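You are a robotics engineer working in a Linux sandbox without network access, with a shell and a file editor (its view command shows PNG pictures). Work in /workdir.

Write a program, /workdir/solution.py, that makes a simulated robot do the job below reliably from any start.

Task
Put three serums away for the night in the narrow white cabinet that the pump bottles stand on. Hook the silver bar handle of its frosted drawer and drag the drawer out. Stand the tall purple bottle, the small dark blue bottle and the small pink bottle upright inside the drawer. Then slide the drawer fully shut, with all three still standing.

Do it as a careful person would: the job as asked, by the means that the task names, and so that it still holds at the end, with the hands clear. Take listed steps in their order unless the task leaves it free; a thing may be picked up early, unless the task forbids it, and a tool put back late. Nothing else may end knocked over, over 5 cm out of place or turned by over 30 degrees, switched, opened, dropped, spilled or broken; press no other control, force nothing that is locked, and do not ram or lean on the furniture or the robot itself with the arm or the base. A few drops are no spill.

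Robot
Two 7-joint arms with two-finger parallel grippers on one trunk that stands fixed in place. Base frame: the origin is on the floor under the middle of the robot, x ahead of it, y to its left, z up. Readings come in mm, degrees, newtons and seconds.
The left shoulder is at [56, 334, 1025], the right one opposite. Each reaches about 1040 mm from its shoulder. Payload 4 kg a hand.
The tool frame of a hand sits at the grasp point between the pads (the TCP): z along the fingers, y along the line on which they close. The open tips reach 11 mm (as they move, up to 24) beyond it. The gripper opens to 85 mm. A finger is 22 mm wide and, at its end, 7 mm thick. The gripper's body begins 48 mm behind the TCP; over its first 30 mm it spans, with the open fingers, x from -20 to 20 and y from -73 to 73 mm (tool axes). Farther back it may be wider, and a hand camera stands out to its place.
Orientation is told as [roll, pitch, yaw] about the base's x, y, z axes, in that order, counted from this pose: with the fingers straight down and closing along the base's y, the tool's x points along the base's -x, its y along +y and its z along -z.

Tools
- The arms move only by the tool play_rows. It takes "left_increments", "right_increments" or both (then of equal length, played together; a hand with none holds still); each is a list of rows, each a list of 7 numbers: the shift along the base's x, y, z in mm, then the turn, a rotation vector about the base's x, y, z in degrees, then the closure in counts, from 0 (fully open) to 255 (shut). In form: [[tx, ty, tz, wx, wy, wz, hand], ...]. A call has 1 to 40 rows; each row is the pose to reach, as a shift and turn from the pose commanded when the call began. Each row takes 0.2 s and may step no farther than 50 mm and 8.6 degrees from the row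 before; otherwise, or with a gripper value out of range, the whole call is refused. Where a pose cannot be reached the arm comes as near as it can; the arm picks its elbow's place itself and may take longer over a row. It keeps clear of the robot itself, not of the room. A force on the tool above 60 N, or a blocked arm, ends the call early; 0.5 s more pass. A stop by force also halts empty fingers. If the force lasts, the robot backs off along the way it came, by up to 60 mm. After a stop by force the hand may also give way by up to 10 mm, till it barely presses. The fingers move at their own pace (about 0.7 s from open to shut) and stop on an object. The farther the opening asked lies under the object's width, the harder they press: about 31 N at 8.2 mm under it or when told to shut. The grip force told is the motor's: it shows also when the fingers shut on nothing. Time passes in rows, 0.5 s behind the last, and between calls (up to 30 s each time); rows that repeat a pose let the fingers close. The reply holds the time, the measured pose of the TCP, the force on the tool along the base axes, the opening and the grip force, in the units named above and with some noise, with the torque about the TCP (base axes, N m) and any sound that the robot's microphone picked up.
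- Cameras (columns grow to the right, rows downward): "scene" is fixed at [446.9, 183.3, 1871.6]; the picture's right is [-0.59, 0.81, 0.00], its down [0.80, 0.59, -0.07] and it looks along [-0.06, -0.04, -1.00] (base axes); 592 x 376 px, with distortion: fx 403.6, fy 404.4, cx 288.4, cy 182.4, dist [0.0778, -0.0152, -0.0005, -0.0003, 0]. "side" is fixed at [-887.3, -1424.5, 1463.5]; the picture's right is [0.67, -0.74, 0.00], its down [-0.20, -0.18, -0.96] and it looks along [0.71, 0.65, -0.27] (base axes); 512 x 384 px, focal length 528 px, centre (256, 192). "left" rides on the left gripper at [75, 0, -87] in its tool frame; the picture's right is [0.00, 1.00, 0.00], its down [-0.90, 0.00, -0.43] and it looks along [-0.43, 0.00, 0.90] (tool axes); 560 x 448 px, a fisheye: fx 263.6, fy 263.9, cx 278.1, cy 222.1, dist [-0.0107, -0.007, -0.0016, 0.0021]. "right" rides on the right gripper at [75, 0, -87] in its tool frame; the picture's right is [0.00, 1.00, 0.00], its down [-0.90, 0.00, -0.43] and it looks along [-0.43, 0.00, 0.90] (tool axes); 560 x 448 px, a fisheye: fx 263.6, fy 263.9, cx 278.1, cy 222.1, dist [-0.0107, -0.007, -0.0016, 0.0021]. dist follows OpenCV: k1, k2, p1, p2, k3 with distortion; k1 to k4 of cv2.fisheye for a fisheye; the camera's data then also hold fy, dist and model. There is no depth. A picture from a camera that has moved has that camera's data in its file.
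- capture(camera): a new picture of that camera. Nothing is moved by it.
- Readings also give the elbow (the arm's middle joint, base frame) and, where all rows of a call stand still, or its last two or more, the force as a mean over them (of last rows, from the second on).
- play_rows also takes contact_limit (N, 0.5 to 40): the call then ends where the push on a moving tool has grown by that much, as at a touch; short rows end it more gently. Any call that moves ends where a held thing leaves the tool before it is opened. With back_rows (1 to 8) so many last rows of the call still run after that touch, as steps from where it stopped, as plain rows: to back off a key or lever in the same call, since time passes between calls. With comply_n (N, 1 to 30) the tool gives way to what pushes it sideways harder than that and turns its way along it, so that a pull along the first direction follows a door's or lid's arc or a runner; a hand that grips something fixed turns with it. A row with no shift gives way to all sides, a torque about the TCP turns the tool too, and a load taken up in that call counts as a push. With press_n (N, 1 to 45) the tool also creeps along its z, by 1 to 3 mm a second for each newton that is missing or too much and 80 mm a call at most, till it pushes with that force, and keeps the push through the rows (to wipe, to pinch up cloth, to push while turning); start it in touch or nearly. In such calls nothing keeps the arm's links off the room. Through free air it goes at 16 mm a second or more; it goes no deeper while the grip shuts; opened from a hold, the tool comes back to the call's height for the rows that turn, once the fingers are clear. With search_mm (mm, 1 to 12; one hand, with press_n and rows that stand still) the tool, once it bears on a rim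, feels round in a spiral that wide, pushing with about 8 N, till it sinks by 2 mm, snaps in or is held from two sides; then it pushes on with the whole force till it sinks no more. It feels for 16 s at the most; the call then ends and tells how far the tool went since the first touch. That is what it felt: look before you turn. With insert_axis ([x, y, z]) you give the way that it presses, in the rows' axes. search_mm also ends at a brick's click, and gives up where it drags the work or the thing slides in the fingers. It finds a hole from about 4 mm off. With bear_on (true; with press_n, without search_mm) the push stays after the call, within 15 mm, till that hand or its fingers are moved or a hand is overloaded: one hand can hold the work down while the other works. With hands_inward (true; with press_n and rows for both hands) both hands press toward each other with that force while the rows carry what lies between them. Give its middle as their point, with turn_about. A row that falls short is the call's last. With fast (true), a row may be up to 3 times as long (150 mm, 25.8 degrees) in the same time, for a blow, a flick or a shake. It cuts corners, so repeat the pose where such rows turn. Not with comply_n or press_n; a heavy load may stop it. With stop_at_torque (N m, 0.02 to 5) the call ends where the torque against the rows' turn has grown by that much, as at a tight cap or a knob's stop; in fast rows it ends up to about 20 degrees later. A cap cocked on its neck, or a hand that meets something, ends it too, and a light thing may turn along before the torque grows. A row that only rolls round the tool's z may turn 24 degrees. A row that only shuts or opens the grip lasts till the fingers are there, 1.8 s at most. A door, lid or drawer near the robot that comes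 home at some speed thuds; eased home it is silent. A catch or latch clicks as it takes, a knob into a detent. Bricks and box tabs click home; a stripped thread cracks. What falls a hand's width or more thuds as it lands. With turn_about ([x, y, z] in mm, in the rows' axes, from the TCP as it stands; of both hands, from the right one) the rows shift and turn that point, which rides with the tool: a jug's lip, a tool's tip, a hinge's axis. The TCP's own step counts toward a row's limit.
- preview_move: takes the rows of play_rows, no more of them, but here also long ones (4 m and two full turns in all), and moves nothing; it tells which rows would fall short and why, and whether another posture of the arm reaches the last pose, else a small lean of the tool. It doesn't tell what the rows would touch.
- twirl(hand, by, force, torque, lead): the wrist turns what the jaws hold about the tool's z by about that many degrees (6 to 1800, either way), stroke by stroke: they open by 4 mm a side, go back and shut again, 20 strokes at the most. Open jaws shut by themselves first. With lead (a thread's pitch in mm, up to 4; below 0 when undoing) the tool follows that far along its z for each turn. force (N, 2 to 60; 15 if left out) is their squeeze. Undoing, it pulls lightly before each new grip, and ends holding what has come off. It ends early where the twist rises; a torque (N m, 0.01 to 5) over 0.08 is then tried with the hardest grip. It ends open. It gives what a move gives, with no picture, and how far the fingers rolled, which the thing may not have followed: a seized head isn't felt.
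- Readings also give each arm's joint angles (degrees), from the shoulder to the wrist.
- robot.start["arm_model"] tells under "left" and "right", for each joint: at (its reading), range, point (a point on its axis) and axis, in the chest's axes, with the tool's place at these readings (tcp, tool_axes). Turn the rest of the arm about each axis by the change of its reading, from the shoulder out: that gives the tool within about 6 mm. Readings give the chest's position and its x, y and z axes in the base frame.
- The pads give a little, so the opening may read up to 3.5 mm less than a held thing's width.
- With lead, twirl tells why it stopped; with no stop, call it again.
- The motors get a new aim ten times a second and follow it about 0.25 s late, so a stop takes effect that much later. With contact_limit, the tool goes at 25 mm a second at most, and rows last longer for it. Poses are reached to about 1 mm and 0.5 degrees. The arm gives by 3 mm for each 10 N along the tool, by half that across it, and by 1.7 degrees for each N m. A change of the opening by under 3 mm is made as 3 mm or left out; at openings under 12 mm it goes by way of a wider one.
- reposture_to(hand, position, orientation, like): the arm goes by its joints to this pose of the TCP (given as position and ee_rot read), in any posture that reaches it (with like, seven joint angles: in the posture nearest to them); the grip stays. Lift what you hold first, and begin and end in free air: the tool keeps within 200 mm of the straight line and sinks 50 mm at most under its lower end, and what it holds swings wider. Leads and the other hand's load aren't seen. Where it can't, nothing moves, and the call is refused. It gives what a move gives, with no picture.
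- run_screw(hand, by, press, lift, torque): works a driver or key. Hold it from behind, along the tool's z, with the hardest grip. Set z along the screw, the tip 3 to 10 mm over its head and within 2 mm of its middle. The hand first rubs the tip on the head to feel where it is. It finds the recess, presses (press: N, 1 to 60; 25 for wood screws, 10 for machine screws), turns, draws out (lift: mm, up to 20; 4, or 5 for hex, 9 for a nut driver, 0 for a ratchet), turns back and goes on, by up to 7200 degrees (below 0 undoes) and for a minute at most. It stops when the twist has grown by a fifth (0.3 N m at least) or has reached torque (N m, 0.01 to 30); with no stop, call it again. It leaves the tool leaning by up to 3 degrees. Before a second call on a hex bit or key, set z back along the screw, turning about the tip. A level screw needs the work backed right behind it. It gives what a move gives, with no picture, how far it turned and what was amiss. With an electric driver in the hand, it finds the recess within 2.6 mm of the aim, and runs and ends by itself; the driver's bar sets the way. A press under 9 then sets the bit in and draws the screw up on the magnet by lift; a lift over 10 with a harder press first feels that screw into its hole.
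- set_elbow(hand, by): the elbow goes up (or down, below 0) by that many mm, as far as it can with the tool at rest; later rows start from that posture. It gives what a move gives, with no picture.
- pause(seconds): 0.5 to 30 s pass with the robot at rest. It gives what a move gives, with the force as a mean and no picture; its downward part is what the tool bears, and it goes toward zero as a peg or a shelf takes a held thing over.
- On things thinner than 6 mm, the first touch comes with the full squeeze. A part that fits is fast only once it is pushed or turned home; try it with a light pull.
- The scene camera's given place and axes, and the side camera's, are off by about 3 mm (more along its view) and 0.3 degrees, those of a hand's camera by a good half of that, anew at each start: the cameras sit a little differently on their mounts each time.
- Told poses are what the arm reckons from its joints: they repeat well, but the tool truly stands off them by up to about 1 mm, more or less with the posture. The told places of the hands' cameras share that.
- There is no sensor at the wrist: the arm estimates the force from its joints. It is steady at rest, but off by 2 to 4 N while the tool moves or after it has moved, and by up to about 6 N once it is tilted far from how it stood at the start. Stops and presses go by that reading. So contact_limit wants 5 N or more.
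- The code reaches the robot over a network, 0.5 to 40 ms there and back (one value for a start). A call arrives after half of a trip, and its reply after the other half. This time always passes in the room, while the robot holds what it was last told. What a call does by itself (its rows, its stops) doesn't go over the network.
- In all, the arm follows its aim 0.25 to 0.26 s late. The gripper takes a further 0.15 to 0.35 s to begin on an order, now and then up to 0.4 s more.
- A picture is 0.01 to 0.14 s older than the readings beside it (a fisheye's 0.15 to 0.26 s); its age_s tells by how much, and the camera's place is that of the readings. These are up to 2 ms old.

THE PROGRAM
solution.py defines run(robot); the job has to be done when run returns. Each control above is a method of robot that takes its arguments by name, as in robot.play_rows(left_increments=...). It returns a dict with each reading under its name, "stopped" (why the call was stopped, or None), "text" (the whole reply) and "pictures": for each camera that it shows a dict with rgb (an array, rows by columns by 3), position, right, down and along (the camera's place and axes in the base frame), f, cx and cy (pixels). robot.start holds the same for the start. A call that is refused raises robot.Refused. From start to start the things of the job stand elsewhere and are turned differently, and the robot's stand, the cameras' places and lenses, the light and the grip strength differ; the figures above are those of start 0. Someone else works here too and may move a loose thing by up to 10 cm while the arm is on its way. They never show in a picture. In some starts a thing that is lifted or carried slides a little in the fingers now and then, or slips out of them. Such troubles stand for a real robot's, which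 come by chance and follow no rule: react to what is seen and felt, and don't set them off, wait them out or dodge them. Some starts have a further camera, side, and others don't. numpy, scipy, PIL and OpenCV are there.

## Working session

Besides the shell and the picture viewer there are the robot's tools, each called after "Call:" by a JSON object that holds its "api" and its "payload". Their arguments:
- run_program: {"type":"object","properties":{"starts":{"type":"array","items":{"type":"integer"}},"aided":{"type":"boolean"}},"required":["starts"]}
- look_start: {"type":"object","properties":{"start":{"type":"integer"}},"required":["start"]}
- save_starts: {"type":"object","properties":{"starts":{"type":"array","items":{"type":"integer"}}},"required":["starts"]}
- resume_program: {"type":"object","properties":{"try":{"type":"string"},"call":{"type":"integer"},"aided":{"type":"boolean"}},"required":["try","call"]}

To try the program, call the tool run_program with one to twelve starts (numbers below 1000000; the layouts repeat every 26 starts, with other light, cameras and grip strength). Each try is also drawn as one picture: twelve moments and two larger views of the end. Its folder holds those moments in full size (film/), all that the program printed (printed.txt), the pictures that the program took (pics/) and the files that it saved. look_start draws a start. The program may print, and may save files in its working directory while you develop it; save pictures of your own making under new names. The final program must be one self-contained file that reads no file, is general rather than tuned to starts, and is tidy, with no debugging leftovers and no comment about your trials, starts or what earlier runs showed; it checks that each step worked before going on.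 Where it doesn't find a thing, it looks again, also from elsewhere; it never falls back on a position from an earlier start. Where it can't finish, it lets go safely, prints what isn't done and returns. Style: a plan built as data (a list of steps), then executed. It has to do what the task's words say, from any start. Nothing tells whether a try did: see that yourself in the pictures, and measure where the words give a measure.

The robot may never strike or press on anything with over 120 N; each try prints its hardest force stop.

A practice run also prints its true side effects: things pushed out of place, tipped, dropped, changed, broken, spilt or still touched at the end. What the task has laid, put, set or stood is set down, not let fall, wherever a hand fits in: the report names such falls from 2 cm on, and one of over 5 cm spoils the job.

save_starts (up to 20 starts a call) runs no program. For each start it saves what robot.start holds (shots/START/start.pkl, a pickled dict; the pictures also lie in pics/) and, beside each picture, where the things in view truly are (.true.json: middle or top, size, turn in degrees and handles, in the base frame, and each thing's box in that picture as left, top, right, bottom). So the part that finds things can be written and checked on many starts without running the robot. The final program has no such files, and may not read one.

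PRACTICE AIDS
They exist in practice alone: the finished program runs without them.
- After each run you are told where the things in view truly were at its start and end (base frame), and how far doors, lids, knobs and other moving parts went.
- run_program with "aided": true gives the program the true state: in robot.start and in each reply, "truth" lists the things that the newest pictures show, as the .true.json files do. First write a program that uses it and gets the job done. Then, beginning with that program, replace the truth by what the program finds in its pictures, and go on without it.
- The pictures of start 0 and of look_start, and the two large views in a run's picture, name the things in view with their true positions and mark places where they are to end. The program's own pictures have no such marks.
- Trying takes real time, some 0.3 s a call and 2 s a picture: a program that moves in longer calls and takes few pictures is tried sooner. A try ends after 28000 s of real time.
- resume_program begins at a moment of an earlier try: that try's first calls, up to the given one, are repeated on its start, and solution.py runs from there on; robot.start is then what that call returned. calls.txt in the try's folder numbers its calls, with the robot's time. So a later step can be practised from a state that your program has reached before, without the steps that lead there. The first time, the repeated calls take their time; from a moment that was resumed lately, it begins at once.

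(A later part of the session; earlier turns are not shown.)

```bash
cd /workdir && wc -l src/* && cat build.sh && cat src/10_geom.py src/20_space.py src/30_hand.py
```

```text
  157 src/10_geom.py
   75 src/20_space.py
  114 src/30_hand.py
   64 src/40_view.py
   76 src/42_cabinet.py
  194 src/44_bottles.py
  161 src/50_plan.py
  397 src/60_job.py
  120 src/dev_job.py
   81 src/dev_wrap.py
   23 src/ex_drop.py
   20 src/ex_slip.py
 1482 total
cat src/[0-9]*.py > solution.py
if [ "$1" = dev ]; then cat src/dev_wrap.py $2 >> solution.py; fi
python -c "import ast;ast.parse(open('solution.py').read())"; wc -l solution.py
"""Put the purple, the dark blue and the pink serum upright into the cabinet's drawer.

Lengths are in mm and angles in degrees. Places are told in the cabinet's frame unless
said otherwise: its origin is on the floor under the middle of the shut drawer's bar,
x points into the cabinet, y to the left and z up.
"""
from collections import namedtuple
from itertools import product

import cv2
import numpy as np
from scipy import ndimage
from scipy.optimize import least_squares
from scipy.spatial.distance import cdist
from scipy.spatial.transform import Rotation

UP = np.array([0.0, 0.0, 1.0])

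# The furniture's build, as boxes of (x range, y range, z range).
TOP_Z, CARTONS_Z, FLOOR_Z = 900.0, 783.0, 603.0
BAR_Z, BAR_WIDTH, TRAVEL = 655.0, 12.0, 330.0
CABINET = ((12, 498), (-178, 178), (0, TOP_Z))
DRAWER = (
    ((-6, 26), (-131, 131), (649, 661)),      # bar
    ((25, 33), (-143, 143), (590, 856)),      # frosted front
    ((33, 47), (-135, 135), (590, 702)),      # the tray's front wall
    ((40, 400), (127, 135), (590, 702)),      # left wall
    ((40, 400), (-135, -127), (590, 702)),    # right wall
    ((239, 400), (-118, 118), (590, CARTONS_Z)),  # cartons in the back
    ((40, 400), (-127, 127), (590, FLOOR_Z)),  # floor
)
# Places in the drawer, as seen when it is shut, in the order in which they are filled.
SLOTS = ((102, -85), (170, -55), (104, -22), (140, 40), (105, 95))


class Build(namedtuple("Build", "radius height")):
    """A pump bottle's size. Its gold collar runs from the shoulder to the neck."""

    neck = property(lambda self: 0.725 * self.height)
    shoulder = property(lambda self: self.neck - 17)
    pump = property(lambda self: 0.94 * self.height)
    opening = property(lambda self: 2 * self.radius + 16)   # of the fingers that come to it


SMALL, MEDIUM, TALL = Build(15.0, 116), Build(15.0, 132), Build(18.5, 175)
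SERUMS = {"purple": TALL, "dark blue": SMALL, "pink": SMALL}
# Colours beside the cabinet's white, as the mean and spread of log red/green, blue/green and brightness.
COLOURS = {
    "purple": ((0.16, 0.23, -0.45), (0.055, 0.085, 0.50)),
    "dark blue": ((-0.13, 0.35, -0.95), (0.09, 0.14, 0.50)),
    "pink": ((0.19, 0.01, -0.25), (0.065, 0.042, 0.40)),
    "gold": ((0.19, -0.35, -0.40), (0.07, 0.09, 0.40)),
}
Pose = namedtuple("Pose", "position axes")


class Swing(Pose):
    """A pose in free air that the arm is to reach by its joints, in an easy posture."""


class Trouble(Exception):
    """A step could not be done."""


# ---------------------------------------------------------------- geometry

def unit(vector):
    return vector / np.linalg.norm(vector, axis=-1, keepdims=True)


def turn(vector):
    """The matrix of a rotation vector."""
    return Rotation.from_rotvec(vector, degrees=True).as_matrix()


def turn_between(start, end):
    return Rotation.from_matrix(end @ start.T).as_rotvec(degrees=True)


def aim(yaw, pitch):
    """Tool axes that point along yaw and down by pitch, with the camera on top."""
    return turn(UP * yaw) @ turn([0, pitch, 0]) @ np.array([[0, 0, 1], [0, -1, 0], [1, 0, 0]])


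def pose_at(x, y, z, yaw, pitch):
    return Pose(np.array([x, y, z], float), aim(yaw, pitch))


def shifted(pose, shift):
    return Pose(pose.position + shift, pose.axes)


def at_level(pose, z):
    return Pose(np.r_[pose.position[:2], z], pose.axes)


def raised(pose, z):
    """The pose at a level of z or more."""
    return at_level(pose, max(pose.position[2], z))


def blend(start, end, share):
    spin = turn(share * turn_between(start.axes, end.axes))
    return Pose(start.position + share * (end.position - start.position), spin @ start.axes)


def steps_between(start, end, step, angle):
    return int(np.ceil(max(np.linalg.norm(end.position - start.position) / step,
                           np.linalg.norm(turn_between(start.axes, end.axes)) / angle, 1)))


class Frame:
    """A level frame that stands at (x, y) of the base frame, turned by yaw."""

    def __init__(self, x=0.0, y=0.0, yaw=0.0):
        self.place = np.array([x, y, yaw], float)
        self.origin = np.array([x, y, 0.0])
        self.axes = turn(UP * yaw)

    def to_base(self, points):
        return self.origin + np.asarray(points, float) @ self.axes.T

    def from_base(self, points):
        return (np.asarray(points, float) - self.origin) @ self.axes

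    def pose_from_base(self, pose):
        return Pose(self.from_base(pose.position), self.axes.T @ pose.axes)


class Bottle:
    """A bottle, by the middle of its foot and its axis; both may be arrays of many guesses.

    Its name is None if it is not one of the three serums.
    """

    def __init__(self, name, build, foot, axis=UP):
        self.name, self.build, self.foot, self.axis = name, build, np.array(foot, float), axis

    def at(self, foot, axis=UP):
        return Bottle(self.name, self.build, foot, axis)

    def stands_on(self, level):
        return self.axis[2] > 0.999 and abs(self.foot[2] - level) < 1

    @property
    def in_drawer(self):
        return self.foot[2] < TOP_Z - 50

    @property
    def collar(self):
        return self.foot + (self.build.neck - 7) * self.axis

    @property
    def axes(self):
        """The least turn that tips an upright bottle to this one."""
        hinge = np.cross(UP, self.axis)
        return turn(np.degrees(np.arccos(self.axis[2])) * hinge / (np.linalg.norm(hinge) + 1e-9))


# ---------------------------------------------------------------- clearance

def box_points(*ranges, step=9):
    lines = [np.linspace(low, high, int(np.ceil((high - low) / step)) + 1) for low, high in ranges]
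    points = np.stack(np.meshgrid(*lines, indexing="ij"), -1)
    skin = np.ones(points.shape[:3], bool)
    skin[1:-1, 1:-1, 1:-1] = False
    return points[skin]


def tube_points(heights, radii):
    angles = np.radians(np.arange(0, 360, 15))
    return np.vstack([np.c_[r * np.cos(angles), r * np.sin(angles), np.full(len(angles), z)]
                      for z, r in np.broadcast(heights, radii)])


def hand_points(opening):
    """Points on the skin of the gripper, its cameras and the wrist, in the tool frame."""
    half = opening / 2
    finger = [box_points((-11, 11), (half, half + 8), (0, 22)),
              box_points((-11, 11), (half, half + 14), (-18, 0))]
    for back in range(20, 95, 8):
        outer = np.interp(back, [20, 25, 78, 95], [half + 22, half + 27, max(65, half + 31), 60])
        finger.append(box_points((-19, 19), (half + 4 if back < 48 else 0, outer), (-back, -back)))
    finger = np.vstack(finger)
    backs = np.arange(95, 360, 12)
    return np.vstack([finger, finger * [1, -1, 1],
                      tube_points(-backs, np.interp(backs, [240, 300], [38, 48])),
                      box_points((-54, -33), (-17, 17), (-122, -85)),
                      box_points((38, 98), (-14, 14), (-118, -85)),
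                      box_points((36, 80), (-45, 45), (-164, -143))])


def held_points(bottle, grasp):
    """Points on the skin of a bottle, with room for it to sag, in the frame of the tool that holds it."""
    skin = tube_points(np.linspace(-20, bottle.build.height, 14), bottle.build.radius)
    return (bottle.foot + skin @ bottle.axes.T - grasp.position) @ grasp.axes


def bottle_gap(points, bottles):
    """The least distance between points and bottles."""
    if not bottles:
        return np.inf
    feet, axes, builds = (np.array([getattr(bottle, part) for bottle in bottles])
                          for part in ("foot", "axis", "build"))
    radii, heights = builds.T
    along = points @ axes.T - (feet * axes).sum(-1)
    aside = np.sqrt(np.maximum(cdist(points, feet, "sqeuclidean") - along ** 2, 0)) - radii
    beyond = np.maximum(-along, along - heights)
    return np.hypot(np.maximum(aside, 0), np.maximum(beyond, 0)).min()


class Space:
    """The cabinet with its drawer slid out, and bottles, as things to keep clear of."""

    def __init__(self, slide, bottles):
        self.slide, self.bottles = slide, bottles
        self.boxes = np.array((CABINET,) + DRAWER, float)
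        self.boxes[1:, 0] -= slide

    def gap(self, points, pose, floors=True):
        """The least distance of tool points at a pose; without floors, only to walls and bottles."""
        points = pose.position + points @ pose.axes.T
        boxes = self.boxes if floors else self.boxes[1:-1]
        out = np.maximum(np.maximum(boxes[..., 0] - points[:, None], points[:, None] - boxes[..., 1]), 0)
        return min(np.sqrt((out ** 2).sum(-1).min()), bottle_gap(points, self.bottles))

    def gap_along(self, points, poses, floors=True):
        gaps = []
        for start, end in zip(poses, poses[1:]):
            count = steps_between(start, end, 15, 5)
            gaps += [self.gap(points, blend(start, end, k / count), floors) for k in range(count + 1)]
        return min(gaps)


# ---------------------------------------------------------------- arms

class Hand:
    """One arm, moved by poses that are told in a frame."""

    FINGERS_DOWN = np.diag([-1.0, 1.0, -1.0])
    EASY_POSTURE = [-40, 35, -55, 110, -20, -40, -20]
    WRIST_BACK, REACH = 309.5, 718.0

    def __init__(self, robot, side):
        self.robot, self.side, self.frame = robot, side, Frame()
        chest = np.array(robot.start["chest position"])
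        joint = robot.start["arm_model"][side]["point"][1]
        self.base_shoulder = chest + np.array(joint) @ np.array(robot.start["chest axes"])
        self.reply, self.mount_error = robot.start, None
        self.closure = self.closure_for(self.opening)

    def read(self, name):
        return np.array(self.reply[f"{self.side}_{name}"], float)

    @property
    def base_pose(self):
        spin = Rotation.from_euler("xyz", self.read("ee_rot"), degrees=True).as_matrix()
        return Pose(self.read("position"), spin @ self.FINGERS_DOWN)

    @property
    def pose(self):
        return self.frame.pose_from_base(self.base_pose)

    @property
    def opening(self):
        return float(self.read("gripper_width"))

    @property
    def shoulder(self):
        return self.frame.from_base(self.base_shoulder)

    @staticmethod
    def closure_for(opening):
        return int(round(np.interp(opening, [0, 23.4, 34.8, 58.8, 85], [255, 185, 150, 80, 0])))

    def stretch(self, pose):
        """The distance from the shoulder to the wrist at a pose."""
        return np.linalg.norm(pose.position - self.WRIST_BACK * pose.axes[:, 2] - self.shoulder)

    def reaches(self, pose):
        return 330 < self.stretch(pose) < self.REACH

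    def rows(self, poses):
        here, axes = self.pose, self.frame.axes
        return {f"{self.side}_increments": [
            [*(axes @ (pose.position - here.position)).tolist(),
             *(axes @ turn_between(here.axes, pose.axes)).tolist(), self.closure] for pose in poses]}

    def can_follow(self, poses):
        if max(self.stretch(pose) for pose in poses) > self.REACH + 4:
            return False
        try:
            reply = self.robot.preview_move(**self.rows(poses))
        except self.robot.Refused:
            return False
        return "would fall short" not in reply["text"]

    def move(self, goal, speed=170, **options):
        """Go straight to goal, easing in and out; tell whether nothing stopped the hand."""
        if isinstance(goal, Swing):
            return self.swing(goal)
        start = self.pose
        count = steps_between(start, goal, speed / 5, min(speed / 20, 7.5))
        if "contact_limit" in options:
            pace = np.ones(count)
        else:
            pace = np.convolve(np.ones(count), np.ones(3))
        poses = [blend(start, goal, share) for share in np.cumsum(pace) / pace.sum()] + [goal]
        for first in range(0, len(poses), 40):
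            part = poses[first:first + 40]
            self.reply = self.robot.play_rows(**self.rows(part), **options)
            if self.reply["stopped"]:
                return False
        return True

    def swing(self, goal):
        spin = Rotation.from_matrix(self.frame.axes @ goal.axes @ self.FINGERS_DOWN)
        self.reply = self.robot.reposture_to(
            hand=self.side, position=self.frame.to_base(goal.position).tolist(),
            orientation=spin.as_euler("xyz", degrees=True).tolist(), like=self.EASY_POSTURE)
        return not self.reply["stopped"]

    def go(self, *poses, speed=170):
        """Move through free air from pose to pose."""
        for pose in poses:
            for _ in range(2):
                if not self.move(pose, speed):
                    raise Trouble(f"the {self.side} hand was {self.reply['stopped']}")
                if steps_between(self.pose, pose, 2.5, 2) == 1:
                    break
            if steps_between(self.pose, pose, 8, 4) > 1:
                raise Trouble(f"the {self.side} hand did not get to its place")

    def grip(self, opening):
        self.closure = self.closure_for(opening)
        self.reply = self.robot.play_rows(**self.rows([self.pose] * 3))

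    def look(self):
        """A picture by the hand's camera; the first one has to be taken with the fingers fully open."""
        self.reply = self.robot.pause(seconds=0.5)
        view = View(self.robot.capture(camera=self.side)["pictures"][self.side])
        if self.mount_error is None:
            self.mount_error = view.mount_error(self.base_pose)
        view.position += self.base_pose.axes @ self.mount_error
        view.mask_hand(self.base_pose, self.opening)
        return view
```

```bash
cd /workdir && cat src/40_view.py src/42_cabinet.py src/44_bottles.py
```

```text
# ---------------------------------------------------------------- pictures

class View:
    """A picture with its camera, in the base frame; clear masks what is not worth looking at."""

    def __init__(self, picture):
        self.rgb = np.asarray(picture["rgb"], np.float32)
        self.position = np.array(picture["position"], float)
        self.axes = np.array([picture["right"], picture["down"], picture["along"]], float)
        self.focal = np.array([picture["f"], picture.get("fy", picture["f"])])
        self.centre = np.array([picture["cx"], picture["cy"]])
        self.lens = np.r_[picture.get("dist", []), np.zeros(5)]
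        self.fisheye = picture.get("model") == "fisheye"
        self.pale = ndimage.gaussian_filter(self.rgb.min(-1), 0.6)
        self.clear = np.ones(self.pale.shape, np.float32)

    def project(self, points):
        x, y, z = np.moveaxis((points - self.position) @ self.axes.T, -1, 0)
        k = self.lens
        if self.fisheye:
            radius = np.hypot(x, y) + 1e-9
            angle = np.arctan2(radius, z)
            scale = angle * np.polyval([k[3], k[2], k[1], k[0], 1], np.minimum(angle ** 2, 2)) / radius
            flat = np.stack([x * scale, y * scale], -1)
        else:
            x, y = x / np.maximum(z, 1), y / np.maximum(z, 1)
            square = np.minimum(x * x + y * y, 2)
            scale = np.polyval([k[4], k[1], k[0], 1], square)
            flat = np.stack([x * scale + 2 * k[2] * x * y + k[3] * (square + 2 * x * x),
                             y * scale + 2 * k[3] * x * y + k[2] * (square + 2 * y * y)], -1)
        return self.centre + self.focal * flat

    def mask_hand(self, pose, opening):
        """Leave out the rim of a hand camera's lens and the gripper in front of it."""
        rows, columns = np.indices(self.clear.shape)
        self.clear[np.hypot(columns - self.centre[0], rows - self.centre[1]) > 1.04 * self.focal[0]] = 0
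        half = opening / 2
        tip = box_points((-11, 11), (half - 0.5, half + 10), (-20, 24 - 0.13 * opening))
        link = np.vstack([box_points((-19, 19), (half + 3, half + 27), (-25, -18)),
                          box_points((-19, 19), (14, 70), (-80, -70))])
        palm = box_points((-30, 30), (-75, 75), (-110, -76))
        for part in (tip, tip * [1, -1, 1], link, link * [1, -1, 1], palm):
            outline = cv2.convexHull(self.project(pose.position + part @ pose.axes.T).astype(np.int32))
            cv2.fillConvexPoly(self.clear, outline, 0)

    def mount_error(self, pose):
        """How far a hand camera sits from its told place, by the holes in the fully open fingers."""
        holes = np.array([(19.5, side * y, z) for y, z in ((29.5, -58.1), (23.9, -64.5)) for side in (-1, 1)])
        level = np.log(self.rgb.mean(-1) + 8)
        dents = np.minimum(ndimage.gaussian_filter(level, 5) - ndimage.gaussian_filter(level, 2.5), 0.9)
        errors = np.stack(np.meshgrid(*[np.arange(-7, 7.1, 0.35)] * 3), -1).reshape(-1, 1, 3)
        depths = np.clip(sample(dents, self.project(pose.position + (holes - errors) @ pose.axes.T)), 0, None)
        fits = np.prod(depths, -1) ** 0.25
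        return errors[fits.argmax(), 0] if fits.max() > 0.12 else np.zeros(3)


def sample(image, pixels):
    """The image's values at pixels; zero outside."""
    flat = pixels.reshape(-1, 2).astype(np.float32)
    grid = np.resize(flat, (len(flat) // 1000 + 1, 1000, 2))
    values = cv2.remap(image, grid, None, cv2.INTER_LINEAR)
    return values.reshape(grid.size // 2, -1)[:len(flat)].reshape(pixels.shape[:-1] + image.shape[2:])


# ---------------------------------------------------------------- finding the cabinet

def locate_top(views):
    """Rough frames for the cabinet, from white oblongs that all views share at its top's level."""
    step, near, half = 5, CABINET[0][0], CABINET[1][1]
    across, along = np.mgrid[-130:131, -130:131] * step
    middle = np.array([800.0, 100.0, 0.0])
    oblong = np.zeros((2 * half // step + 13, 60), np.float32)
    oblong[6:-6, 6:] = 1
    inner = cv2.erode(oblong, np.ones((3, 3))) - cv2.erode(oblong, np.ones((15, 15)))
    outer = 1 - cv2.dilate(oblong, np.ones((3, 3)))
    pattern = inner / inner.sum() - outer / outer.sum()
    grid = middle + np.stack([along, across, np.full(along.shape, TOP_Z)], -1)
    white = np.full(along.shape, np.inf)
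    for view in views:
        pixels = view.project(grid)
        seen = sample(view.clear, pixels) > 0.99
        pale = sample(view.pale, pixels) / np.percentile(view.pale, 95)
        white = np.where(seen, np.minimum(white, pale), white)
    white = np.clip(np.nan_to_num(white, posinf=0.5), 0.25, 0.7).astype(np.float32)
    frames = []
    for yaw in range(-45, 91, 3):
        turned = np.stack([along, across], -1) @ turn(UP * yaw)[:2, :2].T / step + 130
        match = cv2.matchTemplate(sample(white, turned), pattern, cv2.TM_CCORR)
        row, column = np.unravel_index(match.argmax(), match.shape)
        corner = [(column + 5.5 - 130) * step - near, (row + len(oblong) / 2 - 130.5) * step, 0]
        frames.append(Frame(*(middle + turn(UP * yaw) @ corner)[:2], yaw))
    return frames


def outline_points(view, frame):
    """Points on those edges of the cabinet that bound it in a view, with steps along and off them."""
    box, eye = np.array(CABINET, float), frame.from_base(view.position)
    box[2, 0] = 400
    found = []
    for axis, first, second in ((0, 1, 2), (1, 0, 2), (2, 0, 1)):
        for i, j in np.ndindex(2, 2):
            facing = [(eye[k] - box[k, side]) * (2 * side - 1) > 0 for k, side in ((first, i), (second, j))]
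            if facing[0] != facing[1] and (second != 2 or j == 1):
                points = np.zeros((30, 3, 3))
                points[..., axis] = np.linspace(box[axis, 0] + 10, box[axis, 1] - 10, 30)[:, None]
                points[..., first], points[..., second] = box[first, i], box[second, j]
                points[:, 1, axis] += 1
                points[:, 2, [first, second]] += 2 * i - 1, 2 * j - 1
                found.append(points)
    return np.vstack(found)


def find_edges(view, frame, reach):
    """Outline points of the cabinet with the pixels and normals of the edges seen near them."""
    points = outline_points(view, frame)
    pixels, ahead, outside = np.moveaxis(view.project(frame.to_base(points)), 1, 0)
    normals = unit(ahead - pixels)[:, ::-1] * [1, -1]
    normals *= np.sign(((outside - pixels) * normals).sum(-1, keepdims=True))
    offsets = np.arange(-reach - 1, reach + 1.1, 0.25)
    lines = pixels[:, None] + offsets[:, None] * normals[:, None]
    pale = sample(view.pale, lines) / np.percentile(view.pale, 95)
    fall = pale[:, :-8] - pale[:, 8:]
    good = (fall.max(1) > 0.15) & (sample(view.clear, lines).min(1) > 0.99)
    edges = pixels + offsets[4:-4][fall.argmax(1), None] * normals
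    return points[good, 0], edges[good], normals[good]


def fit_cabinet(views, frame):
    """The frame that lays the cabinet's outline on its edges, and how many edge points agree."""
    def misses(place, edges):
        return np.concatenate([((view.project(Frame(*place).to_base(points)) - pixels) * normals).sum(-1)
                               for view, (points, pixels, normals) in zip(views, edges)] + [np.zeros(3)])

    for reach in (10, 5, 3):
        edges = [find_edges(view, frame, reach) for view in views]
        fit = least_squares(misses, frame.place, args=(edges,), loss="cauchy", f_scale=reach / 3)
        frame = Frame(*fit.x)
    return frame, int((np.abs(fit.fun) < 2).sum())


# ---------------------------------------------------------------- finding bottles

def grid_of(xs, ys, zs):
    return np.stack(np.meshgrid(xs, ys, zs), -1).reshape(-1, 3).astype(float)


def arc(radius, span=60, count=5):
    angles = np.radians(np.linspace(-span, span, count))
    return np.c_[radius * np.cos(angles), radius * np.sin(angles)]


def flanks(distance):
    return [(0, -distance), (0, distance)]


TOP_GRID = grid_of(np.arange(24, 488, 3), np.arange(-168, 169, 3), [TOP_Z])
NEARBY = grid_of(np.arange(-10, 10.1, 0.8), np.arange(-10, 10.1, 0.8), [0])
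THERE = 0.7          # the least fit of a bottle that stands where it is looked for
FOUND = 0.4          # the least whole fit of a serum that is searched for


class Sight:
    """A view in the cabinet's frame, with maps of how well each pixel fits each colour."""

    def __init__(self, view, frame, white_points=TOP_GRID[::7]):
        self.view, self.frame, self.eye = view, frame, frame.from_base(view.position)
        level = np.log(ndimage.gaussian_filter(view.rgb, (0.5, 0.5, 0)) / self.white(white_points) + 0.08)
        tone = np.stack([level[..., 0] - level[..., 1], level[..., 2] - level[..., 1], level.mean(-1)], -1)
        maps = {name: np.clip(2 - np.linalg.norm((tone - mean) / spread, axis=-1), 0, 1)
                for name, (mean, spread) in COLOURS.items()}
        maps["black"] = np.clip((-1.0 - tone[..., 2]) / 0.6, 0, 1) * np.exp(-8 * tone[..., 0] ** 2)
        self.maps = {name: (fit * view.clear).astype(np.float32) for name, fit in maps.items()}
        self.light = ndimage.gaussian_filter(np.log(view.rgb[..., 0] + 6), 0.7)

    def white(self, points):
        """The colour in which a white surface shows, of which some points may be covered."""
        pixels = self.view.project(self.frame.to_base(points))
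        colours = sample(self.view.rgb, pixels)[sample(self.view.clear, pixels) > 0.99]
        if len(colours) < 50:
            colours = self.view.rgb[self.view.clear > 0]
        return np.median(colours[colours.min(1) >= np.percentile(colours.min(1), 55)], 0) + 1

    def spots(self, bottle, heights, rim):
        """Pixels of points round a bottle's axis; rim holds their steps toward the camera and aside."""
        aside = unit(np.cross(bottle.axis, self.eye - bottle.foot))
        basis = np.stack([np.cross(aside, bottle.axis), aside, np.broadcast_to(bottle.axis, aside.shape)], -2)
        steps = np.array([(*step, height) for height in heights for step in rim])
        return self.view.project(self.frame.to_base(bottle.foot[..., None, :] + steps @ basis))

    def share(self, colour, bottle, heights, rim):
        return sample(self.maps[colour], self.spots(bottle, heights, rim)).mean(-1)

    def contrast(self, bottle, heights, inner, outer):
        """How much lighter the picture is on an outer rim than on an inner one, from -1 to 1."""
        inside, outside = (sample(self.light, self.spots(bottle, heights, rim)) for rim in (inner, outer))
        return np.clip(4 * (outside - inside), -1, 1).mean(-1)

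    def collar_fit(self, bottle):
        build, r = bottle.build, bottle.build.radius
        spill = (self.share("gold", bottle, [build.neck - 7], flanks(r + 4))
                 + self.share("gold", bottle, [build.shoulder - 3], arc(r, 30, 3))) / 2
        return np.maximum(self.share("gold", bottle, [build.neck - 10, build.neck - 3], arc(r)) - spill, 0)

    def pump_fit(self, bottle):
        build = bottle.build
        heights = [build.neck + 4, build.pump - 9, build.pump - 1]
        return self.share("black", bottle, heights, flanks(0.35 * build.radius))

    def head_fit(self, bottle):
        """How well a gold collar with a black pump on it shows."""
        return np.sqrt(self.collar_fit(bottle) * self.pump_fit(bottle))

    def body_fit(self, bottle):
        """How well the colour of a serum shows; a label may hide most of it."""
        heights, r = np.linspace(8, bottle.build.shoulder - 5, 7), bottle.build.radius
        return (self.share(bottle.name, bottle, heights, arc(r))
                - self.share(bottle.name, bottle, heights, flanks(r + 4)))

    def rim_fit(self, bottle):
        """How well the dark rims of the cap's and the pump's tops show."""
        build = bottle.build
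        step = max(0.5, 1.4 * np.linalg.norm(bottle.foot.mean(0) + build.height * UP - self.eye)
                   / self.view.focal[0])
        cap, pump = (self.contrast(bottle, [height], -arc(r - step, 110, 25), -arc(r + step, 110, 25))
                     for height, r in ((build.height, build.radius - 0.7), (build.pump, 0.535 * build.radius)))
        return 0.55 * cap + 0.45 * pump

    def outline_fit(self, bottle):
        """How well the flanks and the foot show against a light ground."""
        heights, r = np.linspace(5, bottle.build.height - 3, 8), bottle.build.radius
        return (self.contrast(bottle, heights, flanks(r - 2), flanks(r + 2))
                + self.contrast(bottle, [0], arc(r - 2.5, 70, 7), arc(r + 2.5, 70, 7))) / 2

    def sag(self, bottle):
        """How far a held, upright bottle hangs lower than it should; zero where that does not show clearly."""
        toward = unit((self.eye - bottle.foot) * [1, 1, 0])
        steps = grid_of(np.arange(-6, 6.1, 0.5), np.arange(-1, 1.1, 0.5), np.arange(-8, 56, 1.5))
        fits = self.rim_fit(bottle.at(bottle.foot + steps @ np.array([toward, np.cross(UP, toward), -UP])))
        return steps[fits.argmax(), 2] if fits.max() > 0.62 else 0.0

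    def shows(self, bottle, others=()):
        """Whether a bottle's head is in view: neither behind the hand nor behind other bottles."""
        build = bottle.build
        spots = self.spots(bottle, [build.shoulder, build.height], flanks(build.radius))
        shown = sample(self.view.clear, spots).min(-1) > 0.99
        for other in others:
            shown &= other is bottle or ~self.hides(other, bottle.collar)
        return shown

    def hides(self, bottle, points):
        """Whether a bottle stands in the lines of sight to points, or has its collar behind them."""
        lines = points - self.eye
        share = (lines[..., :2] @ (bottle.foot - self.eye)[:2]) / (lines[..., :2] ** 2).sum(-1)
        nearest = self.eye + share[..., None] * lines - bottle.foot
        reach = bottle.build.radius * np.abs(lines[..., 2]) / np.linalg.norm(lines[..., :2], axis=-1) + 3
        before = (share < 1) & (nearest[..., 2] < bottle.build.height + reach)
        on_collar = np.abs(nearest[..., 2] - bottle.build.neck + 7) < 12 + reach
        return (np.linalg.norm(nearest[..., :2], axis=-1) < bottle.build.radius + 5) & (before | on_collar)


def find_near(bottle, sights):
    """The foot close to the known one where a standing bottle fits best, and that fit."""
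    guesses = bottle.at(bottle.foot + NEARBY)
    fits = np.mean([sight.head_fit(guesses) + sight.rim_fit(guesses)
                    + (0.6 * sight.body_fit(guesses) if bottle.name else 0) for sight in sights], 0)
    return np.average(guesses.foot, 0, np.maximum(fits - fits.max() + 0.15, 0)), fits.max()


def survey(sights, known):
    """The bottles that stand on the cabinet besides the known ones."""
    kinds = [Bottle(None, build, TOP_GRID) for build in (SMALL, MEDIUM, TALL)]
    fits = np.array([[sight.head_fit(kind) for sight in sights] for kind in kinds])
    shown = np.array([[sight.shows(kind) for sight in sights] for kind in kinds])
    found, fresh = [], known
    while True:
        for bottle in fresh:
            for kind, mask in zip(kinds, shown):
                apart = kind.build.radius + bottle.build.radius - 3
                mask &= np.linalg.norm(TOP_GRID - bottle.foot, axis=-1) > apart
                mask &= ~np.array([sight.hides(bottle, kind.collar) for sight in sights])
        votes = (fits * shown).sum(1) - 0.5 * (fits * shown).max(1) - 0.25 * (shown & (fits < 0.1)).sum(1)
        kind, cell = np.unravel_index(votes.argmax(), votes.shape)
        if votes[kind, cell] < 0.5:
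            return found
        fresh = [kinds[kind].at(TOP_GRID[cell])]
        found += fresh


def name_serum(name, sights, bottles):
    """Give a serum's name to the nameless bottle that clearly shows its colour."""
    build = SERUMS[name]
    fitting = [bottle for bottle in bottles if not bottle.name and bottle.build.radius == build.radius]
    hues = [np.mean(sorted(sight.body_fit(Bottle(name, build, bottle.foot)) for sight in sights)[-2:])
            for bottle in fitting]
    second, best = sorted(hues + [0, 0.03])[-2:]
    if best > 2.5 * max(second, 0.03):
        bottle = fitting[int(np.argmax(hues))]
        bottle.name, bottle.build = name, build


def resting(name, guesses):
    """A serum on a level surface; a guess holds its collar's x and y, the level, and its lean along x and y."""
    build, lean = SERUMS[name], np.linalg.norm(guesses[..., 3:], axis=-1, keepdims=True)
    tilt = np.radians(np.where(lean < 9, 0, np.minimum(lean, 90)))
    flat = np.sin(tilt) * guesses[..., 3:] / (lean + 1e-9)
    step = np.concatenate([-(build.neck - 7) * flat, build.radius * np.sin(tilt)], -1)
    return Bottle(name, build, guesses[..., :3] + step, np.concatenate([flat, np.cos(tilt)], -1))


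def whole_fit(bottle, sights):
    """How well all parts of a serum show together, however it is tipped."""
    parts = [[fit(bottle) for fit in (sight.collar_fit, sight.body_fit, sight.pump_fit, sight.outline_fit)]
             for sight in sights]
    collar, body, pump, outline = np.maximum(np.mean(parts, 0), 0)
    return np.cbrt((collar + 0.005) * (body + 0.005) * (pump + 0.1)) * (1 + outline)


def locate(name, sights, surfaces, bottles):
    """Where a serum stands, leans or lies among bottles on some surfaces (x range, y range, z), and its fit."""
    collars = [other.collar for other in bottles if other.name != name] + [-UP]
    chance = np.random.default_rng(0)
    guesses = np.vstack([chance.uniform((x[0], y[0], z, -100, -100), (x[1], y[1], z, 100, 100),
                                        (int(np.ptp(x) * np.ptp(y) / 5), 5)) for x, y, z in surfaces])
    guesses[::6, 3:] = 0
    for spread in (8, 6, 4, 3, 2, 1.5, 1, 0):
        bottle = resting(name, guesses)
        odds = (cdist(bottle.collar, collars).min(-1) > 24) * np.where(bottle.axis[:, 2] == 1, 1.1, 1)
        fits = odds * whole_fit(bottle, sights)
        best = guesses[np.argsort(-fits)[:50]]
        steps = chance.normal(0, spread, (1500, 5)) * [1, 1, 0, 1, 1]
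        guesses = np.vstack([best, np.repeat(best, 30, 0) + steps])
    return resting(name, best[0]), fits.max()
```

```bash
cd /workdir && cat src/50_plan.py
```

```text
# ---------------------------------------------------------------- choosing grasps and ways

# How the fingers hold a bottle: how high on it, how steeply, and how far beyond the TCP its axis lies.
Hold = namedtuple("Hold", "height pitch lead")
# A place to stand a bottle at, with the yaws of the hand that suit it and what speaks against it.
Place = namedtuple("Place", "cost foot yaws")
# All poses of the hand from a first look at a bottle to setting it down, and the room that they leave.
Move = namedtuple("Move", "bottle gap look hover grasp carry place")
LIFT = 50                                      # a bottle first rises by this much
TURNING_POINT = np.array([-280, 290, 1330])    # with the wrist here, the hand has room to turn any way


def heading(pose):
    return unit(pose.axes[:, 2] * [1, 1, 0])


def grasp_of(bottle, hold, yaw):
    axes = bottle.axes @ aim(yaw, hold.pitch)
    return Pose(bottle.foot + hold.height * bottle.axis - hold.lead * axes[:, 2], axes)


def carried(move, pose):
    """The bottle of a move, as it is when the hand has taken it to pose."""
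    spin = pose.axes @ move.grasp.axes.T
    foot = pose.position + spin @ (move.bottle.foot - move.grasp.position)
    return move.bottle.at(foot, spin @ move.bottle.axis)


def best_place(hand, space, bottle, hold, places):
    """The roomiest pose to stand a held bottle at one of places, as (merit, gap, pose)."""
    build = bottle.build
    skin, best = hand_points(build.opening), (-np.inf, 0, None)
    for cost, foot, yaws in sorted(places, key=lambda place: place.cost):
        around = space.gap(tube_points([20, build.height], build.radius), Pose(foot, np.eye(3)), False)
        for yaw in yaws:
            pose = grasp_of(bottle.at(foot), hold, yaw)
            if min(around, 17) - cost > best[0] and hand.reaches(pose):
                gap = min(around, space.gap(skin, pose))
                merit = min(gap, 17) - cost - 0.02 * abs(yaw - np.mean(yaws))
                if gap > 5 and merit > best[0]:
                    best = (merit, gap, pose)
    return best


def side_grasps(hand, space, bottle, hold):
    """Grasps of a bottle that stands on the top, as (cost, gap, pose)."""
    skin, toward = hand_points(bottle.build.opening), bottle.foot - hand.shoulder
    for aside in range(-60, 61, 4):
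        pose = grasp_of(bottle, hold, np.degrees(np.arctan2(toward[1], toward[0])) + aside)
        lifted = shifted(pose, LIFT * UP)
        gap = space.gap(skin, pose) if hand.reaches(lifted) else 0
        if gap > 3:
            strain = max(hand.stretch(lifted) - 680, 0)
            yield 0.04 * abs(aside) + 0.08 * strain + 0.15 * abs(hold.pitch - 36), gap, pose


def way_down(hand, space, bottle, grasp, gap):
    """A pose to look from and a pose clear above the bottle, from which the open hand comes to the grasp."""
    skin = hand_points(bottle.build.opening)
    above = at_level(grasp, bottle.foot[2] + bottle.build.height + 45)
    for back in (0, 30, 60, 100, 150):
        hover = shifted(above, -back * heading(grasp))
        if hand.reaches(hover) and space.gap_along(skin, [hover, grasp]) > min(gap, 12) - 2:
            looks = [shifted(above, UP * up - max(back + 20, 80) * heading(grasp)) for up in (10, 45, 80)]
            return max(looks, key=lambda look: min(space.gap_along(skin, [look, hover]), 20)), hover
    return None


def carrying_gap(space, bottle, grasp, way):
    return min(space.gap_along(hand_points(2 * bottle.build.radius), way),
               space.gap_along(held_points(bottle, grasp), way, False))


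def way_across(hand, space, bottle, grasp, place, gap):
    """The lowest roomy way that carries a bottle from grasp to above place."""
    best = (-np.inf, None)
    for rise in (LIFT + 10, 110, 165, 230):
        for back in (0, 50, 110, 190):
            away = shifted(grasp, UP * rise - back * heading(grasp))
            way = [shifted(grasp, LIFT * UP), away, at_level(place, away.position[2])]
            if all(hand.reaches(pose) for pose in way):
                near, far = (carrying_gap(space, bottle, grasp, part) for part in (way[:2], way[1:]))
                merit = min(near - min(gap, 14), far - 20, 0) - 0.01 * rise - 0.002 * back
                if min(near, far) > 3 and merit > best[0]:
                    best = (merit, way)
        if best[0] > -0.01 * rise - 1:
            break
    return best[1]


def plan_move(hand, space, bottle, places):
    """The roomiest way to take a bottle off the top, just under its cap, and stand it at one of places."""
    choices = []
    for pitch in (40, 35, 30, 25, 20):
        hold = Hold(bottle.build.shoulder + 1, pitch, 6)
        grasps = list(side_grasps(hand, space, bottle, hold))
        _, room, place = best_place(hand, space, bottle, hold, places if grasps else [])
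        choices += [(min(gap, 24) + min(room, 14) - cost, gap, room, grasp, place)
                    for cost, gap, grasp in grasps if place]
    for _, gap, room, grasp, place in sorted(choices, key=lambda choice: -choice[0])[:8]:
        down = way_down(hand, space, bottle, grasp, gap)
        carry = down and way_across(hand, space, bottle, grasp, place, gap)
        if carry and hand.can_follow([*down, grasp, *carry, place]):
            return Move(bottle, min(gap, room), *down, grasp, carry, place)
    return None


def turning_pose(hand, axes):
    return Pose(TURNING_POINT + hand.WRIST_BACK * axes[:, 2], axes)


def way_out(hand, space, bottle, grasp, place):
    """The roomiest way to draw a fallen bottle out, turn it upright and bring it above place, and its gap."""
    skin, start = hand_points(bottle.build.opening), turning_pose(hand, grasp.axes)
    around = Space(space.slide, space.bottles + [bottle])
    turning = [start, Swing(*turning_pose(hand, place.axes))]
    if np.linalg.norm(turn_between(grasp.axes, place.axes)) < 60:
        turning = []
    best = (0, None)
    for lean, rise in product((UP, -grasp.axes[:, 2], bottle.axis, unit(hand.shoulder - grasp.position)), (130, 220)):
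        out = unit(2 * UP + lean)
        hover = shifted(grasp, rise * out)
        way = [hover, *turning, raised(shifted(place, 90 * UP), ([hover] + turning)[-1].position[2])]
        if all(hand.reaches(pose) for pose in way) and around.gap_along(skin, [hover, grasp]) > 1:
            gap = min(around.gap_along(skin, [start, hover]), carrying_gap(space, bottle, grasp, way) - 5,
                      space.gap_along(skin, [hover, shifted(grasp, 8 * out)]), 12) - 0.1 * (1 - out[2])
            if gap > best[0]:
                best = (gap, [shifted(grasp, LIFT * out)] + way)
    return best


def plan_rescue(hand, space, bottle, places):
    """The roomiest way to take up a bottle as it has fallen, and stand it at one of places."""
    skin, around = hand_points(bottle.build.opening), Space(space.slide, space.bottles + [bottle])
    choices = []
    for share, pitch in product((0.25, 0.42, 0.58, 0.75), range(0, 41, 10)):
        hold = Hold(share * bottle.build.height, pitch, 6 if bottle.axis[2] > 0.5 else 14)
        grasps = [pose for pose in (grasp_of(bottle, hold, yaw) for yaw in range(0, 360, 8))
                  if pose.axes[2, 2] < 0.01 and hand.reaches(pose) and around.gap(skin, pose) > 1]
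        merit, _, place = best_place(hand, space, bottle, hold, places if grasps else [])
        for grasp in grasps if place else []:
            cost = 8 * abs(share - 0.5) + 0.02 * np.linalg.norm(turn_between(grasp.axes, place.axes))
            choices.append((min(space.gap(skin, shifted(grasp, 8 * UP)), 12) + 0.3 * merit - cost, grasp, place))
    for _, grasp, place in sorted(choices, key=lambda choice: -choice[0])[:25]:
        gap, way = way_out(hand, space, bottle, grasp, place)
        if gap > 1:
            return Move(bottle, gap, Swing(*turning_pose(hand, grasp.axes)), way[1], grasp, way, place)
    return None


def way_to(hand, space, goal):
    """Poses that take the empty hand to goal, over whatever stands between."""
    start, skin = hand.pose, hand_points(85)
    need = min(space.gap(skin, start) - 2, space.gap(skin, goal) - 2, 25)
    for level in (0, 960, 1060, 1120, 1180, 1240):
        way = [at_level(pose, level) for pose in (start, goal) if pose.position[2] < level] + [goal]
        if space.gap_along(skin, [start] + way) >= max(need, 1) and hand.can_follow(way):
            return way
    return None
```

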